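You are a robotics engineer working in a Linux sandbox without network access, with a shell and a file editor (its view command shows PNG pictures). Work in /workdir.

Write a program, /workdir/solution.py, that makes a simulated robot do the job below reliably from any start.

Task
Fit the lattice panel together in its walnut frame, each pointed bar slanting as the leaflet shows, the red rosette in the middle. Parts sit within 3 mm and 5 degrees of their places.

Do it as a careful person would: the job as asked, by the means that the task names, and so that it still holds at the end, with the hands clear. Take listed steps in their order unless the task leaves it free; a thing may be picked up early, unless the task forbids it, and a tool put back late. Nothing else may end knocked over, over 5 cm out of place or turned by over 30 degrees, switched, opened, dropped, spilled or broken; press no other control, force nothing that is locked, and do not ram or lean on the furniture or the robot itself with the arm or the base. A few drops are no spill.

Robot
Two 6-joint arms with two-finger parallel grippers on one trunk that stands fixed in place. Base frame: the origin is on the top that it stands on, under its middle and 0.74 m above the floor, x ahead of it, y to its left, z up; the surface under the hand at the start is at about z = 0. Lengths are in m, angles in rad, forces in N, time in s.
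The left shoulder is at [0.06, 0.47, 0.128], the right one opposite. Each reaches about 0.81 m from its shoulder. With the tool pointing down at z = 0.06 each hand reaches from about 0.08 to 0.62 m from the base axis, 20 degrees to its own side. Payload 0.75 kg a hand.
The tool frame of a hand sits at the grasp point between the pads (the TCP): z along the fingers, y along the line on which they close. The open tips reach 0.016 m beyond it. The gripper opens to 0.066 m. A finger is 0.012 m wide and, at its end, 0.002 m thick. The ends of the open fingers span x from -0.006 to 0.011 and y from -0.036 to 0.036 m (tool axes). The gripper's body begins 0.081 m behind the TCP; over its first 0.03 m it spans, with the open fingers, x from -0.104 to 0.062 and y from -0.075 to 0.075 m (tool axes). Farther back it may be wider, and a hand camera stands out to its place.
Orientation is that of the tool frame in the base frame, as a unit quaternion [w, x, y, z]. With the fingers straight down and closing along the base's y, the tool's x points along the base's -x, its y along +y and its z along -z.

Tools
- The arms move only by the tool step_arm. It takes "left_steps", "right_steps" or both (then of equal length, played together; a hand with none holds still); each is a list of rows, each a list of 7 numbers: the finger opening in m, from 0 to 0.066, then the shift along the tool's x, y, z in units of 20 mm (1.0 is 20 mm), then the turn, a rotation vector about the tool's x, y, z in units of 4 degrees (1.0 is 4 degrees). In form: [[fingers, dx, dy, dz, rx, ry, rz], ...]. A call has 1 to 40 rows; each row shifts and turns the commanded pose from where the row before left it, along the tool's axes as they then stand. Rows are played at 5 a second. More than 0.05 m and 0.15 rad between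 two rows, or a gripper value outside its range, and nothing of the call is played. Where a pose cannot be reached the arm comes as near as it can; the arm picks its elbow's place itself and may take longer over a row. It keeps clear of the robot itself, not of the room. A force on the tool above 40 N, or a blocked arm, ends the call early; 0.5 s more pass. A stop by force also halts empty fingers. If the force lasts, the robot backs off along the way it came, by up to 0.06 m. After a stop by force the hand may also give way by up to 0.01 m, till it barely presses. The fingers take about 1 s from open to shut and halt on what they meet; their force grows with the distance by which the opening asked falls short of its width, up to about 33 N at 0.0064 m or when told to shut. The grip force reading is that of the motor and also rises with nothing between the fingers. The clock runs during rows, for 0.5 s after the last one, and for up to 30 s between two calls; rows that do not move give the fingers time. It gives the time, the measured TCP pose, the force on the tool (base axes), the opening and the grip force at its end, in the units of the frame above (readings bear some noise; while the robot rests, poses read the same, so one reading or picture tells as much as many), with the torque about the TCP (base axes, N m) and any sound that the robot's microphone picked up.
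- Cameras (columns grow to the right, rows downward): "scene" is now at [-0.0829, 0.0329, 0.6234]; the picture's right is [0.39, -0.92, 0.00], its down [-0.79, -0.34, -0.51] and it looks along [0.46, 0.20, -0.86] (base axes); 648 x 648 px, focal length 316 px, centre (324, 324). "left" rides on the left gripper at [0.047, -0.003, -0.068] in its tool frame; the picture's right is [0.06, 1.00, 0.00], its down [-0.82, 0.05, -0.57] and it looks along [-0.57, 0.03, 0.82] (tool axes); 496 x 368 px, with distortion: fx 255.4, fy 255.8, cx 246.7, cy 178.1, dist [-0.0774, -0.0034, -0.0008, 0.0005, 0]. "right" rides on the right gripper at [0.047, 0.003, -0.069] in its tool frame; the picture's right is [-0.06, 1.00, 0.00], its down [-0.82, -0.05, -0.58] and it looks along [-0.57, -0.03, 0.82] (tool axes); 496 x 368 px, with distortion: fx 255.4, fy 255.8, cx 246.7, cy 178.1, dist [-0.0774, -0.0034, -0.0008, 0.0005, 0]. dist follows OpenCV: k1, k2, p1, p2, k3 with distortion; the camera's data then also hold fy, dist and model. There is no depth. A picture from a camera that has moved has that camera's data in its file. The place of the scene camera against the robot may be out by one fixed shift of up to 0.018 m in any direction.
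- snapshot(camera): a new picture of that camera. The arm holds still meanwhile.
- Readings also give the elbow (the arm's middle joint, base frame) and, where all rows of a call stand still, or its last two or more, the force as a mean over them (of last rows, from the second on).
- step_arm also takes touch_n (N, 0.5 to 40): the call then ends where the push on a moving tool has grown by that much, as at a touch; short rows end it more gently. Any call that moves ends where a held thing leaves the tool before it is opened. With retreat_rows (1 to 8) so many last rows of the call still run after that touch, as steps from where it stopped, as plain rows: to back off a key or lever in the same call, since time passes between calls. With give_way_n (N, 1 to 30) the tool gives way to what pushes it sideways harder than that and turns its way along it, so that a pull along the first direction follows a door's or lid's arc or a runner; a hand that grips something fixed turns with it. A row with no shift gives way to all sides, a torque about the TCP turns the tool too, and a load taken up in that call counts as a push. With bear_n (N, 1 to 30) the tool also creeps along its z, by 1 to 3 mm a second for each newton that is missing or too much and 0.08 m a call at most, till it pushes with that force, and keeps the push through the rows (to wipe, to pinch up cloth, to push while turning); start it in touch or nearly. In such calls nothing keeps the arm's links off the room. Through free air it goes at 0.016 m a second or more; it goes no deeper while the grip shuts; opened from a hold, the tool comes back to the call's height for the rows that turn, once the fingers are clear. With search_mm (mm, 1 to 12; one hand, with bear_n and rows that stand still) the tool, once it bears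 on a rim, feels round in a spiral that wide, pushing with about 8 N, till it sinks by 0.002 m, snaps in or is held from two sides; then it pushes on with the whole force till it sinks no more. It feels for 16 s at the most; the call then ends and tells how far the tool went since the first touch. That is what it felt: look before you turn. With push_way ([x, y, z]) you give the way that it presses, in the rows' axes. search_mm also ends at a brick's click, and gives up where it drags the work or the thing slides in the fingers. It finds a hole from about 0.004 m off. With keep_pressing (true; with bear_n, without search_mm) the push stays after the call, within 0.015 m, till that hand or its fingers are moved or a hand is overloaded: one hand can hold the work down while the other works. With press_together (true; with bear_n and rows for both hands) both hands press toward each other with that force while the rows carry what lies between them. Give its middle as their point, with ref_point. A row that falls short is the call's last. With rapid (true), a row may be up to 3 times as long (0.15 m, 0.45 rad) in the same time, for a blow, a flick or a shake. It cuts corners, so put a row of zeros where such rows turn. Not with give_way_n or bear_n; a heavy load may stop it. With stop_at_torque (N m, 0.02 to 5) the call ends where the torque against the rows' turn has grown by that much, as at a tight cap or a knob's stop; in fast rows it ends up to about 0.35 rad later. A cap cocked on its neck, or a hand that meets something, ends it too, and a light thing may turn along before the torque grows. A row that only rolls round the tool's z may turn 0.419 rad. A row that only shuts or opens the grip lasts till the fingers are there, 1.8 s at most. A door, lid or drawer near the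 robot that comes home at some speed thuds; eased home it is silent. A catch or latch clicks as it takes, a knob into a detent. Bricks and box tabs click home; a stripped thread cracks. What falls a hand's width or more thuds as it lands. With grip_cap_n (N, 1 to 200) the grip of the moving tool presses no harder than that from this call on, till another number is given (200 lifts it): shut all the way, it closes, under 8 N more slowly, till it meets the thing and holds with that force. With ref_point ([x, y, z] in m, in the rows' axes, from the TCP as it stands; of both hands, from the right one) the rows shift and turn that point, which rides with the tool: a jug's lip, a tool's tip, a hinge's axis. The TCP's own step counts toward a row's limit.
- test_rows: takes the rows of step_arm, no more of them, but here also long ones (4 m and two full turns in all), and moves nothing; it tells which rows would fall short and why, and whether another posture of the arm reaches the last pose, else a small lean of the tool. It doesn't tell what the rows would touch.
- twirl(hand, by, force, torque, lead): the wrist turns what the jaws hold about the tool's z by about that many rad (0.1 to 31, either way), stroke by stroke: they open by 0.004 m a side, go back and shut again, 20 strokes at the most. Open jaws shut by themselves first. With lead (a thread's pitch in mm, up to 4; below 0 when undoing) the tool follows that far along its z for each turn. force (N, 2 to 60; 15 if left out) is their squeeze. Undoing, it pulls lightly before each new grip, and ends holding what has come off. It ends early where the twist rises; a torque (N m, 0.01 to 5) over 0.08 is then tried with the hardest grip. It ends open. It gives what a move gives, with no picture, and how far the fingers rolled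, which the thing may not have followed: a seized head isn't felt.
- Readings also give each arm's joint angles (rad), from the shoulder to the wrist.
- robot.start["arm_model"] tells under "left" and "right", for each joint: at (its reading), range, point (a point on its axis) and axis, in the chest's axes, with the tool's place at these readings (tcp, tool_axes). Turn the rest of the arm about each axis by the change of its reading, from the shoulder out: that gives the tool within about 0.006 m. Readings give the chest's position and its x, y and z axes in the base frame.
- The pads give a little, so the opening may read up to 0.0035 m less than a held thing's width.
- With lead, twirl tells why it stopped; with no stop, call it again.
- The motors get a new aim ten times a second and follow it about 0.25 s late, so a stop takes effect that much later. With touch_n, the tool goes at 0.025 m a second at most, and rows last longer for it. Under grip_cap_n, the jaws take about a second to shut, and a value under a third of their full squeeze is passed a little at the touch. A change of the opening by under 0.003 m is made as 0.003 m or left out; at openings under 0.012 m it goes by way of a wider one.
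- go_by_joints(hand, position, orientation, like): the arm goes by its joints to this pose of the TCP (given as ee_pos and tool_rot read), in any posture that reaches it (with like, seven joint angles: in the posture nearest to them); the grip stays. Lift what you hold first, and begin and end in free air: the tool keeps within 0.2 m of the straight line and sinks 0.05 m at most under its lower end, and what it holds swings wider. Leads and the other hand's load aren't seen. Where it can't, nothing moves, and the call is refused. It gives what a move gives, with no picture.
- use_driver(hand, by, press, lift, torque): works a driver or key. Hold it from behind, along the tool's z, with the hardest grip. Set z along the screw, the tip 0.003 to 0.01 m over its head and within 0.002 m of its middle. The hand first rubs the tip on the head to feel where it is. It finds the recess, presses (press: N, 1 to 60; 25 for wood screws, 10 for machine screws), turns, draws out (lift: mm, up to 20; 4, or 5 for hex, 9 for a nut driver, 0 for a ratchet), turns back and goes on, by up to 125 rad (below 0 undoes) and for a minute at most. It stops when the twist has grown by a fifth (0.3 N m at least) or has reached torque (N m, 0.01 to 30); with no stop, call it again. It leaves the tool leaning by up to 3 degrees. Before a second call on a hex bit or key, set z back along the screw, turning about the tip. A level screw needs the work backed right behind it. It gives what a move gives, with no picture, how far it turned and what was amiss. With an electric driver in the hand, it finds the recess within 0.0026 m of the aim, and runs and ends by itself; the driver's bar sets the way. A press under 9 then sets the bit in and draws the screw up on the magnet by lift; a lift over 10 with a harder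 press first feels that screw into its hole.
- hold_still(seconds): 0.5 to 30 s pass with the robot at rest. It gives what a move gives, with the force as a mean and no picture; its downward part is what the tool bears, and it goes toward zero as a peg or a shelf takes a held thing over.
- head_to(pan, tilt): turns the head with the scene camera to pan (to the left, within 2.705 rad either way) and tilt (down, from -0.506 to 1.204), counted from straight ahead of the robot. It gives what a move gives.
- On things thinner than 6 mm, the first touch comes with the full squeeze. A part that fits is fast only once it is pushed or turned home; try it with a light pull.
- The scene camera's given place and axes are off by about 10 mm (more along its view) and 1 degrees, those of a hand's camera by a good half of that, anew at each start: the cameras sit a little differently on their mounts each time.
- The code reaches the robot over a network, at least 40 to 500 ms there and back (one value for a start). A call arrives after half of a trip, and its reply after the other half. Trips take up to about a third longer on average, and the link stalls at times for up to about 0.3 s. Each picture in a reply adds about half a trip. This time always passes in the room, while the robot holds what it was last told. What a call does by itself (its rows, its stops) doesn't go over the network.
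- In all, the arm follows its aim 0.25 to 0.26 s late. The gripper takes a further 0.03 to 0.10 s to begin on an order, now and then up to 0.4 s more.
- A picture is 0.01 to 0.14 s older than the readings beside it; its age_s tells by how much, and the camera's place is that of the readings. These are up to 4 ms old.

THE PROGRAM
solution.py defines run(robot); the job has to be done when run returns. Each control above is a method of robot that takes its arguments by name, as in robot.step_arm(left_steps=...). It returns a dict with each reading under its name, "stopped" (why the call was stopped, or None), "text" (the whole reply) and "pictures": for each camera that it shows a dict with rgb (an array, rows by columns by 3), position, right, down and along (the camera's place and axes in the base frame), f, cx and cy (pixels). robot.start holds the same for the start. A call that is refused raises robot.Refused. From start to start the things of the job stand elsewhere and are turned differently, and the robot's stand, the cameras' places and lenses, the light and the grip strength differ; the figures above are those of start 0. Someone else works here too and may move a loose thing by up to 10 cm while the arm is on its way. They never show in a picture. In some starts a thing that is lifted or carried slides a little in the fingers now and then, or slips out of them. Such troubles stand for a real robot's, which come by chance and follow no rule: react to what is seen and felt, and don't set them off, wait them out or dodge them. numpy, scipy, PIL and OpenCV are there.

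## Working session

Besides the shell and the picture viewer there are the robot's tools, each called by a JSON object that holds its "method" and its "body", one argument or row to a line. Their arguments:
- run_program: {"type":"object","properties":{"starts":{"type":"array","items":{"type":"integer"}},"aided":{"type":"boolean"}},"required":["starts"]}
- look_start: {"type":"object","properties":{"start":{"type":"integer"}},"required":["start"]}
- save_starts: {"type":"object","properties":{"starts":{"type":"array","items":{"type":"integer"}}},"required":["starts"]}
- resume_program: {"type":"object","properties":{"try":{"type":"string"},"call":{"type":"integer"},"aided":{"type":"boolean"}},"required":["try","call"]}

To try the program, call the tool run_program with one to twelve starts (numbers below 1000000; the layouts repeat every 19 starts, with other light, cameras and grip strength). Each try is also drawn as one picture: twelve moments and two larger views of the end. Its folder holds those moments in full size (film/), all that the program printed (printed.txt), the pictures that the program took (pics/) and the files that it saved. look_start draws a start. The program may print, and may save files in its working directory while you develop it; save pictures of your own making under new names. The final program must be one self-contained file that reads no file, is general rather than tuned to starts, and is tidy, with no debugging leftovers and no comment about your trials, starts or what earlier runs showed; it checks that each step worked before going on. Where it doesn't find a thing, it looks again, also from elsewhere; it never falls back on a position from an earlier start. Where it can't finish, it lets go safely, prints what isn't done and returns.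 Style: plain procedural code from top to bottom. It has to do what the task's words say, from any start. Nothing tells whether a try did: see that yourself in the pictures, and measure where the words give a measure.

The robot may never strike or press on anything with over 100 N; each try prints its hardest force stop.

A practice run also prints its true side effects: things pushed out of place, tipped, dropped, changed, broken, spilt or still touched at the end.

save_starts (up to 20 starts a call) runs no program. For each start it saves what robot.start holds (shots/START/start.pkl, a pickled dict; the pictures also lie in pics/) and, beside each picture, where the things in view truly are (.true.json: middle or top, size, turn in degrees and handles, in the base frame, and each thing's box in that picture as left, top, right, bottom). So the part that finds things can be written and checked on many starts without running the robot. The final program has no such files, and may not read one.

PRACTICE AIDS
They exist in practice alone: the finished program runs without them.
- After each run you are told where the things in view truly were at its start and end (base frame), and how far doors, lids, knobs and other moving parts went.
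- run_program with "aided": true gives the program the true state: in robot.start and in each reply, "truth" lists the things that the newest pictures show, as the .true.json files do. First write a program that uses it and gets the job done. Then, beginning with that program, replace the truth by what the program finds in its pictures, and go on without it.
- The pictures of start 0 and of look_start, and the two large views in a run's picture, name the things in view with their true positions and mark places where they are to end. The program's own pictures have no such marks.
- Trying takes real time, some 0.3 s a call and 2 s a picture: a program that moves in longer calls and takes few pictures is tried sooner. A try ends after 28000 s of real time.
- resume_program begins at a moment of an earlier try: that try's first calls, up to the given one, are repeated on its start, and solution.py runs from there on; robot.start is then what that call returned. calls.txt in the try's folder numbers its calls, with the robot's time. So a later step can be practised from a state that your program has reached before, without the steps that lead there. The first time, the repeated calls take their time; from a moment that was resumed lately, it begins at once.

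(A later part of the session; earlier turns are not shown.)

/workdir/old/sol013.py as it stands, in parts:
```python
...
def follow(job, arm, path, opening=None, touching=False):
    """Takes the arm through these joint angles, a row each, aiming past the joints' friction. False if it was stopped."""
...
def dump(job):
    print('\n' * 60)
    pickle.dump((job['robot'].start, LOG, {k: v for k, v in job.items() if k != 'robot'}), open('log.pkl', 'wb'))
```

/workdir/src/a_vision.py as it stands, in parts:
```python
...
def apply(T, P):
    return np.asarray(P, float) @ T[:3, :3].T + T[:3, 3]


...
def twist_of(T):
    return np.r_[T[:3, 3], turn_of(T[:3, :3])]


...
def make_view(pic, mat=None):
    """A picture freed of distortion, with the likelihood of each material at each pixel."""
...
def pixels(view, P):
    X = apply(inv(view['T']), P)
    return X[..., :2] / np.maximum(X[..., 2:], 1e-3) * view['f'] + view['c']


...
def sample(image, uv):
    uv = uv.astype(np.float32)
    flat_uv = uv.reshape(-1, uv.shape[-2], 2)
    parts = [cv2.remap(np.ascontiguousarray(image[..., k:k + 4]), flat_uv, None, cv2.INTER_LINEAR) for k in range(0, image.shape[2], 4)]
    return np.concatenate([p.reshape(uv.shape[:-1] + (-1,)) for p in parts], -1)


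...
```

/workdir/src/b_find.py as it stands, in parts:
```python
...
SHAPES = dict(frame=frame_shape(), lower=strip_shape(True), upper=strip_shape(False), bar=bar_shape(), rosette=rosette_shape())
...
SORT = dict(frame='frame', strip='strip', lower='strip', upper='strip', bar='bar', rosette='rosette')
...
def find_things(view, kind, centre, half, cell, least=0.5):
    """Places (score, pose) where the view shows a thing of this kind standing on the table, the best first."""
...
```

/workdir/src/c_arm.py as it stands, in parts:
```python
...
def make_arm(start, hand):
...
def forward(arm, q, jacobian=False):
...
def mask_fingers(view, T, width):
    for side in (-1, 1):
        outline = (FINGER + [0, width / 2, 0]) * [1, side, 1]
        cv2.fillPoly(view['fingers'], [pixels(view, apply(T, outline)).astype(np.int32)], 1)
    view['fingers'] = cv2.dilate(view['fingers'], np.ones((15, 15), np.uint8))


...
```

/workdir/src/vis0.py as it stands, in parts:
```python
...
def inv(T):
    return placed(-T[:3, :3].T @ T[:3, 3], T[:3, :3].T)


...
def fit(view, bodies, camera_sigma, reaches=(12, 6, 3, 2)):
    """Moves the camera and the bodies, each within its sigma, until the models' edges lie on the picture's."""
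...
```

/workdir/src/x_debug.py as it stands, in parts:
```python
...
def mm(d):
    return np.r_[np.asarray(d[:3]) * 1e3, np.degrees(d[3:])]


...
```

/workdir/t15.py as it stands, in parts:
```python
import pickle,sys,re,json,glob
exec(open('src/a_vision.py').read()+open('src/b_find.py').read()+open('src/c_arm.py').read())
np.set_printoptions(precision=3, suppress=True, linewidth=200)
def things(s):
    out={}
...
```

View /workdir/v/a.png

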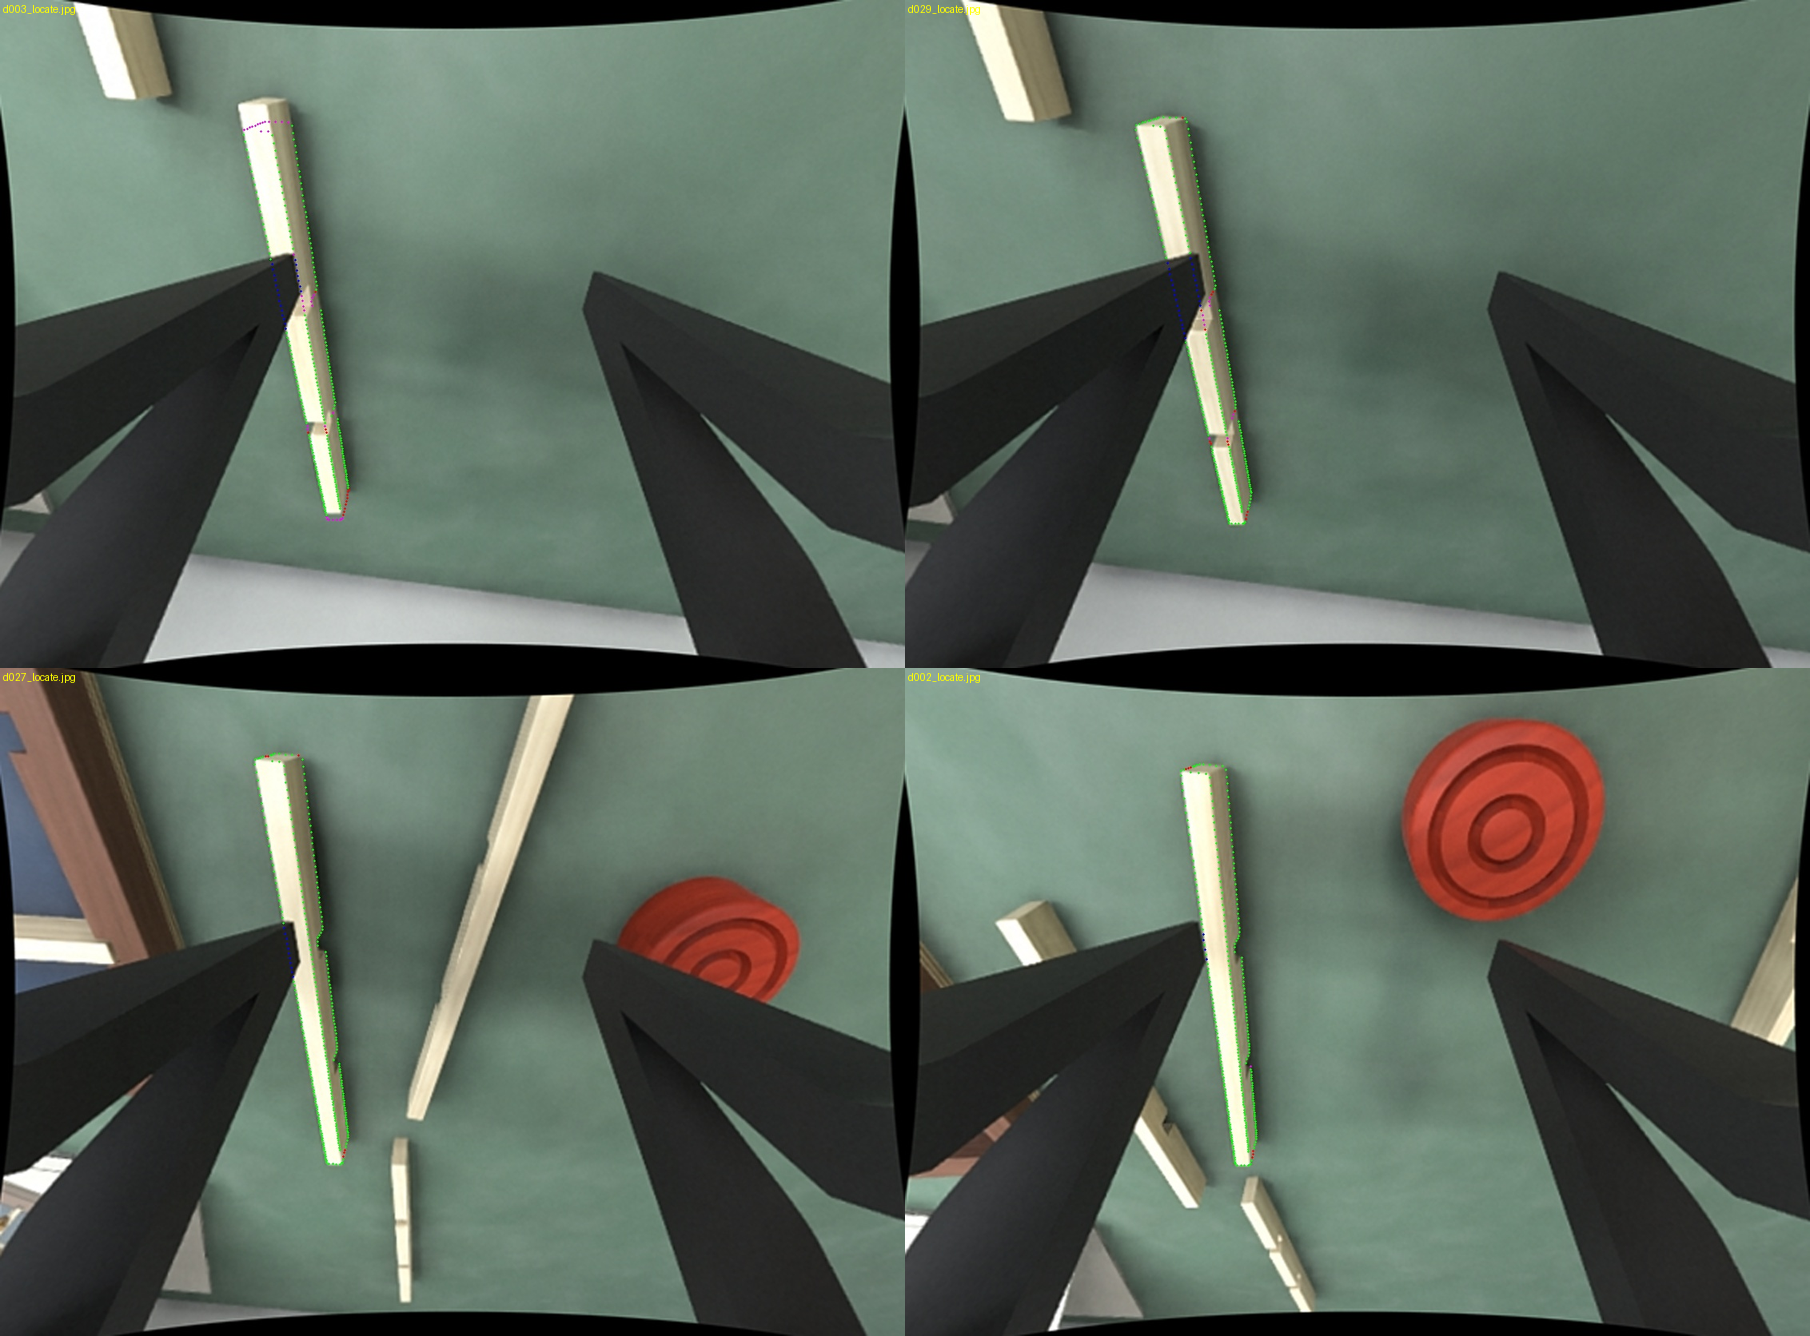

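```bash
cd /workdir; cat > t21.py <<'EOF'
import pickle,sys,os
exec(''.join(open('src/%s.py'%f).read() for f in 'a_vision b_find c_arm d_survey e_plan f_place x_debug'.split()))
def notch(view,T):
    near = np.sign(apply(inv(T), view['T'][:3, 3])[1])
    xs = np.array([-0.032, 0.032])[:, None] + np.r_[-0.003:0.003:5j, -0.015, -0.012, 0.012, 0.015]
    out=[]
    for y, z in ((-0.002, 0.009), (0.004, -0.005)):
        uv=pixels(view, apply(T, np.stack(np.broadcast_arrays(xs, near * y, z), -1)))
        s=np.log(sample(view['rgb'],uv)[...,0]+8); m=sample(view['fingers'][...,None].astype(np.float32),uv)[...,0].max(1)
        out.append([None if mm_>0 else round(float(v),2) for v,mm_ in zip(np.minimum(s[:,5:7].mean(1),s[:,7:].mean(1))-s[:,:5].mean(1),m)])
    return out
for name in sys.argv[1:]:
  D=pickle.load(open('data/%s.pkl'%name,'rb'))
  for i,d in enumerate(D):
    if d['caller']!='locate' or SORT[d['part']['kind']]!='strip': continue
    arm=d['arm']; v=make_view(d['pic'],arm['mat']); v['T']=d['T']; mask_fingers(v,d['tool'],arm['width'])
    T=d['part']['T']
    found=find_things(v,'strip',T[:2,3],0.04,0.0015,0.4)
    P=min((P for _,P in found),key=lambda P:np.linalg.norm(P[:2,3]-T[:2,3]))
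    body=dict(shape=SHAPES['upper'],T=P,sigma=np.array([0.008, 0.004, 0.0003, 0, 0, 0.06]))
    fit(v,[body],(18,9,4,2,2))
    t=min((t for t in d['truth'] if 'maple' in t['name']),key=lambda t:np.linalg.norm(t['centre'][:2]-P[:2,3]))
    print(i,t['tilt'],mm(twist_of(inv(P)@body['T'])),'%.2f'%body['support'],'side %.0f'%(apply(inv(body['T']),v['T'][:3,3])[1]*1e3),notch(v,body['T']),(t['centre']-body['T'][:3,3])*1e3)
EOF
python3 t21.py 013_start0 013_start5
```

```text
14 180 [-3.1  1.3 -0.1  0.   0.  -0.4] 0.98 side 47 [[None, -0.0], [0.92, 0.82]] [-5.2  3.4  0.1]
15 180 [-3.   1.6 -0.   0.   0.   1. ] 0.99 side 44 [[None, -0.0], [0.83, 0.8]] [-6.5  2.4  0. ]
16 0 [-3.4 -0.1 -0.1  0.   0.   1. ] 0.95 side 52 [[None, 0.4], [None, -0.02]] [-6.2  4.9  0.1]
17 0 [-2.   0.2 -0.   0.   0.   1.1] 0.95 side 49 [[None, 0.56], [0.04, 0.01]] [-8.   1.3  0. ]
18 0 [-1.4  0.4 -0.   0.   0.   1.1] 0.99 side -1 [[0.16, 0.36], [0.15, -0.4]] [-8.   1.3  0. ]
40 180 [-3.1  1.5 -0.   0.   0.  -0.4] 0.98 side 48 [[None, 0.0], [0.91, 0.72]] [-5.2  3.2  0. ]
41 180 [-3.   1.4 -0.1  0.   0.   1. ] 0.98 side 44 [[None, -0.0], [0.81, 0.85]] [-6.5  2.6  0.1]
42 0 [-3.2  0.2 -0.1  0.   0.  -1.5] 0.95 side 54 [[None, 0.5], [None, -0.04]] [-6.3  4.7  0.1]
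43 0 [-3.1  0.6 -0.1  0.   0.   1.1] 0.99 side -3 [[0.23, 0.19], [-0.25, -0.21]] [-6.3  4.8  0.1]
64 180 [-2.7  0.5 -0.   0.   0.  -0.4] 0.99 side -3 [[0.01, 0.0], [-0.06, -0.16]] [-5.5  3.4  0. ]
65 180 [-3.5 -0.7 -0.1  0.   0.  -0.4] 0.99 side -1 [[0.0, -0.0], [-0.04, 0.03]] [-5.2  3.3  0.1]
76 180 [-3.3  0.2  0.   0.   0.   1. ] 0.99 side -3 [[-0.12, 0.0], [-0.02, 0.17]] [-6.3  2.4 -0. ]
77 180 [-4.2 -0.1 -0.1  0.   0.   1. ] 0.99 side -1 [[-0.14, 0.0], [0.08, 0.1]] [-6.5  2.5  0.1]
14 0 [-5.8  2.6 -0.2  0.   0.   0.2] 0.91 side 47 [[0.6, 0.49], [0.0, -0.01]] [-9.1  1.2  0.2]
15 0 [-3.3  0.9 -0.1  0.   0.   0.3] 0.99 side 3 [[0.19, 0.45], [-0.24, -0.19]] [-9.   1.4  0.1]
24 180 [-4.8  1.5 -0.2  0.   0.  -1. ] 0.97 side 49 [[-0.01, 0.0], [0.72, 0.59]] [-8.1  1.1  0.2]
25 180 [-3.9  1.7 -0.2  0.   0.   0.3] 0.98 side 52 [[None, -0.0], [0.85, 0.72]] [-7.5  2.5  0.2]
26 0 [-0.6  1.9 -0.1  0.   0.  -0.5] 0.87 side 54 [[None, 0.02], [0.07, 0.03]] [-13.8   0.6   0.1]
27 0 [-3.7  0.9 -0.   0.   0.  -0.5] 0.99 side 1 [[0.36, 0.59], [-0.17, -0.23]] [-8.9  1.5  0. ]
49 180 [-2.3  0.3 -0.1  0.   0.  -1. ] 0.99 side 0 [[-0.06, 0.0], [0.04, -0.03]] [-8.8  1.2  0.1]
50 180 [-3.4  0.5 -0.1  0.   0.  -1. ] 0.99 side 1 [[0.0, 0.02], [0.01, -0.03]] [-8.4  1.2  0.1]
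59 180 [-3.9  0.5 -0.   0.   0.   0.4] 0.99 side 0 [[-0.06, -0.03], [0.03, -0.05]] [-8.1  2.3  0. ]
60 180 [-3.   1.6 -0.1  0.   0.   0.3] 0.99 side 2 [[-0.09, -0.03], [0.02, -0.03]] [-8.   2.4  0.1]
```

```bash
cd /workdir; cat > t22.py <<'EOF'
"""Replays and records every follow(): asked, read before/after, way."""
import sys, pickle, copy, os, io, contextlib
run_dir, code = sys.argv[1], sys.argv[2]
G = {}
exec(open(code).read(), G)
np = G['np']
start, LOG, job = pickle.load(open(run_dir + '/log.pkl', 'rb'))
arms={h:G['make_arm'](start,h) for h in('left','right')}
J=dict(arms=arms)
out=[]
for n,kw,r in LOG:
    if n!='step_arm': continue
    h='left' if 'left_steps' in kw else 'right'; a=arms[h]
    q0=a['read'].copy(); c0=G['solve'](a,a['aim'],q0); path=[c0]
    for row in kw[h+'_steps']:
        a['aim']=a['aim']@G['twist'](np.r_[np.array(row[1:4])*0.02,np.array(row[4:])*np.radians(4)])
        path.append(G['solve'](a,a['aim'],path[-1]))
    G['take_reading'](J,r)
    if r['stopped'] or 'out of reach' in r['text']: a['aim']=G['forward'](a,a['read'])
    out.append(dict(hand=h,t=r['time'],q0=q0,q1=a['read'].copy(),path=np.array(path),z=r[h+'_ee_pos'][2],F=r[h+'_wrist_force']))
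pickle.dump(out,open('data/moves_%s.pkl'%os.path.basename(run_dir),'wb'))
np.set_printoptions(precision=1,suppress=True,linewidth=200)
for o in out:
    if float(sys.argv[3])<o['t']<float(sys.argv[4]): print('%.0f'%o['t'],len(o['path'])-1,'cmd',(o['path'][-1]-o['path'][0])*1e3,'moved',(o['q1']-o['q0'])*1e3,'lag',(o['q1']-o['path'][-1])*1e3)
EOF
python3 t22.py runs/013_start0 old/sol013.py 465 502;python3 t22.py runs/013_start5 old/sol013.py 0 0
```

```text
466 1 cmd [0. 0. 0. 0. 0. 0.] moved [ 0.1 -0.2 -0.8 -0.3 -1.8  3. ] lag [  3.2  29.4 -15.2 -17.4  28.6   4.2]
467 4 cmd [  1.  -30.5 -47.8  -0.3  76.8   2.9] moved [  0.5 -20.2 -50.    2.2  76.7   2. ] lag [  2.7  39.7 -17.4 -15.   28.5   3.3]
468 2 cmd [ -0.1 -22.4 -74.3   1.8  97.8   0.7] moved [ -0.8 -22.8 -73.6   2.1  95.3  -0. ] lag [  1.9  39.2 -16.7 -14.7  26.    2.6]
472 17 cmd [  -46.3  -544.2   961.8   -77.   -488.3 -1973.2] moved [  -39.6  -585.    952.5   -73.8  -477.1 -1971. ] lag [  8.6  -1.6 -25.9 -11.5  37.1   4.8]
474 4 cmd [ -1.2  39.7  43.8   1.6 -90.8  -1. ] moved [ -1.2  30.5  52.6  -1.5 -96.9  -1. ] lag [  8.6 -10.8 -17.  -14.5  31.1   4.8]
475 1 cmd [ -2.   20.1 -33.1  13.   28.1 -10.8] moved [ -0.   21.2 -13.7   5.   23.1   1. ] lag [ 10.6  -9.7   2.4 -22.6  26.2  16.6]
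476 1 cmd [ 11.4 -24.4  -2.5 -11.2 -14.2  15.1] moved [ 2.2 -0.5 -7.5 -3.5 -7.1  6. ] lag [  1.4  14.2  -2.5 -14.9  33.2   7.5]
479 7 cmd [-11.8  36.6  20.9  12.4 -26.  -15.5] moved [ -6.6  14.1   3.1  12.3 -23.9  -9. ] lag [  6.6  -8.3 -20.3 -15.   35.3  14. ]
481 5 cmd [ -2.9 -65.3 -55.3   9.4  87.5  -8.4] moved [ -0.5 -44.2 -38.2   8.6  80.3  -9. ] lag [  9.   12.8  -3.2 -15.8  28.2  13.4]
482 3 cmd [ 11.1  36.7  53.7 -13.4 -70.5  12.1] moved [  2.1  16.3  34.8 -10.  -61.6   4. ] lag [ -0.   -7.7 -22.1 -12.4  37.    5.3]
483 1 cmd [ 0.3  1.7 13.2 -1.1 -6.5  2.6] moved [  0.6   1.9  15.7  -1.7 -11.6   1. ] lag [  0.3  -7.5 -19.7 -13.   32.    3.7]
486 6 cmd [-12.2  29.6  -1.4  15.3 -14.5 -15.9] moved [ -4.9  27.8  -0.2  13.2 -12.   -8. ] lag [  7.6  -9.3 -18.6 -15.1  34.4  11.6]
488 4 cmd [ 17.9 -36.6  25.4 -20.1 -20.2  27.7] moved [  7.5 -12.2  16.3 -15.8 -12.7  15. ] lag [ -2.9  15.1 -27.7 -10.9  41.8  -1.1]
494 25 cmd [ -46.8  101.3 -112.6   89.8  143.6  -88.8] moved [-36.7  80.7 -92.6  82.1 128.3 -75. ] lag [  7.3  -5.5  -7.6 -18.6  26.5  12.7]
496 6 cmd [ -2.5 -59.3 -30.2   1.4  75.8   9.5] moved [ -2.1 -37.4 -29.4   3.9  77.6   0. ] lag [  7.7  16.5  -6.8 -16.   28.2   3.2]
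498 3 cmd [  43.3  -60.   127.   -79.5 -179.1   54.3] moved [  32.4  -61.3  109.8  -71.8 -173.    49. ] lag [ -3.2  15.1 -23.9  -8.4  34.3  -2.1]
500 6 cmd [  8.6  24.1  35.  -21.3 -59.7  27.1] moved [ 10.8   4.7  38.  -27.7 -61.3  37. ] lag [ -1.   -4.3 -21.  -14.8  32.7   7.8]
501 2 cmd [  2.2 -22.8   7.8   8.9  -2.   -9.2] moved [ 1.7  0.1  4.4  1.  -1.4 -2. ] lag [ -1.6  18.5 -24.3 -22.7  33.4  15. ]
```

```bash
cd /workdir; cat > t23.py <<'EOF'
import pickle,glob,numpy as np
from scipy.optimize import minimize
np.set_printoptions(precision=2,suppress=True,linewidth=200)
M=[pickle.load(open(f,'rb')) for f in sorted(glob.glob('data/moves_*.pkl'))]
F0=np.array([4,9,5.5,3,3,4.5])*1e-3
def play(q0,path,s,F):
    q=q0.copy(); way=np.zeros(6)
    for c in path[1:]:
        n=np.clip(q,c+s-F,c+s+F); way=np.where(abs(n-q)>3e-4,np.sign(n-q),way); q=n
    return q,way
def run(p,mode,show=False):
    errs=[]
    for moves in M:
      for hand in('left','right'):
        s=np.zeros(6);F=F0.copy()*(1.3 if mode=='kf' else 1);P=np.zeros((6,2,2));P[:,0,0]=0.02**2;P[:,1,1]=(0.4*F0)**2
        for o in moves:
            if o['hand']!=hand or abs(o['path'][-1]-o['path'][0]).max()<1e-4 : continue
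            q,way=play(o['q0'],o['path'],s,F); lag=o['q1']-o['path'][-1]; dq=o['q1']-o['q0']
            if len(o['path'])<9 and abs(dq).max()<0.15: errs.append(o['q1']-q)
            if mode=='old':
                trust=np.clip(abs(dq)/0.01,0,0.8); s=np.clip(s+trust*(lag+way*F-s),lag-F,lag+F)
            else:
                a,b,c,r,fl=np.exp(p)
                far=np.linalg.norm(dq[1:5])
                P[:,0,0]+=(a*far*F0)**2+(c*F0)**2; P[:,1,1]+=(b*far*F0)**2+(fl*F0)**2
                w=np.where(way!=0,way,np.sign(s-lag))
                use=(way!=0)|(abs(lag-s)>F)
                H=np.c_[np.ones(6),-w]; PH=np.einsum('jab,jb->ja',P,H); S=(PH*H).sum(1)+(r*F0)**2
                K=PH/S[:,None]*use[:,None]; y=lag-(s-w*F)
                s=s+K[:,0]*y; F=np.clip(F+K[:,1]*y,0.3*F0,3*F0); P=P-K[:,:,None]*PH[:,None,:]
        if show: print(hand,F*1e3)
    e=np.array(errs)
    return np.sqrt((np.minimum(e**2,0.012**2)).mean(0))*1e3,np.median(abs(e),0)*1e3*1.48,len(e)
print(run(None,'old'))
p0=np.log([1,0.2,0.05,0.2,0.02]); print(run(p0,'kf',True))
W=np.array([0.4,0.4,0.35,0.2,0.2,0.05])
r=minimize(lambda p:np.linalg.norm(run(p,'kf')[0]*W),p0,method='Nelder-Mead',options=dict(maxfev=120))
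print(np.exp(r.x),run(r.x,'kf',True))
EOF
python3 t23.py
```

```text
(array([2.69, 4.88, 5.15, 3.87, 4.56, 5.09]), array([2.09, 4.3 , 4.84, 3.54, 4.59, 4.11]), 381)
left [ 3.6  12.77  8.23  1.99  6.07  3.49]
right [5.32 6.54 6.04 4.05 2.21 5.66]
left [2.9  8.03 8.64 2.08 3.35 3.46]
right [5.59 6.61 5.9  6.2  0.91 6.82]
(array([2.89, 4.48, 4.28, 4.13, 4.39, 4.88]), array([1.78, 3.49, 3.92, 3.81, 4.09, 3.85]), 381)
left [ 3.29 12.82  9.07  1.26  6.49  4.14]
right [5.34 6.74 6.11 4.07 2.1  5.45]
left [5.35 8.31 7.71 3.13 2.73 5.09]
right [5.72 6.66 5.34 3.93 0.9  7.05]
[1.   0.08 0.01 0.1  0.02] (array([2.71, 4.25, 4.24, 3.92, 4.41, 4.71]), array([1.77, 3.49, 3.76, 3.62, 4.08, 3.65]), 381)
```

```bash
cd /workdir; cat >> t23.py <<'EOF'
EOF
python3 - <<'EOF'
s=open('/workdir/t23.py').read()
s=s.replace("M=[","exec(open('src/a_vision.py').read()+open('src/b_find.py').read()+open('src/c_arm.py').read())\nst=pickle.load(open('shots/0/start.pkl','rb'));A={h:make_arm(st,h) for h in('left','right')}\nM=[",1)
s=s.replace("def play","for moves in M:\n    for o in moves: o['J']=forward(A[o['hand']],o['q1'],True)[1]\ndef play",1)
s=s.replace("errs.append(o['q1']-q)","errs.append(o['J']@(o['q1']-q))")
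s=s.replace("F=F0.copy()*(1.3 if mode=='kf' else 1)","F=F0.copy()*(1.3 if mode=='kf' else p)")
s=s[:s.index("    e=np.array(errs)")]+'''    e=np.array(errs); n=np.linalg.norm(e[:,:3],axis=1)*1e3
    return np.sqrt((np.minimum(e**2,0.012**2)).mean(0))*1e3,np.percentile(n,[50,90,97]),len(e)
for k in(1,1.2,1.4): print(k,run(k,'old'))
p0=np.log([1,0.1,0.02,0.15,0.02]); print(run(p0,'kf',True))
r=minimize(lambda p:np.linalg.norm(run(p,'kf')[0][:3]),p0,method='Nelder-Mead',options=dict(maxfev=120))
print(np.exp(r.x),run(r.x,'kf',True))
'''
open('/workdir/t23.py','w').write(s)
EOF
python3 t23.py
```

```text
1 (array([1.45, 1.19, 2.58, 5.48, 4.99, 4.19]), array([1.91, 5.15, 7.19]), 381)
1.2 (array([1.32, 1.01, 1.94, 4.73, 4.45, 4.09]), array([1.69, 3.62, 5.38]), 381)
1.4 (array([1.26, 0.96, 1.71, 4.43, 4.39, 4.17]), array([1.66, 3.19, 4.13]), 381)
left [ 3.29 12.91  8.57  1.8   5.73  3.7 ]
right [5.26 7.47 6.24 3.72 2.2  5.31]
left [5.22 9.2  7.68 3.21 2.76 5.33]
right [5.37 6.98 5.3  4.26 0.9  6.57]
(array([1.09, 0.88, 2.06, 4.45, 4.12, 4.25]), array([1.41, 3.24, 5.34]), 381)
left [ 3.49 12.94  8.48  1.85  5.34  3.94]
right [5.25 8.41 6.57 3.45 2.51 5.45]
left [5.58 8.71 7.44 3.27 2.49 5.36]
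right [4.77 7.74 4.99 3.63 0.94 5.89]
[1.   0.04 0.04 0.16 0.04] (array([1.08, 0.89, 2.01, 4.46, 4.16, 4.27]), array([1.41, 3.17, 5.38]), 381)
```

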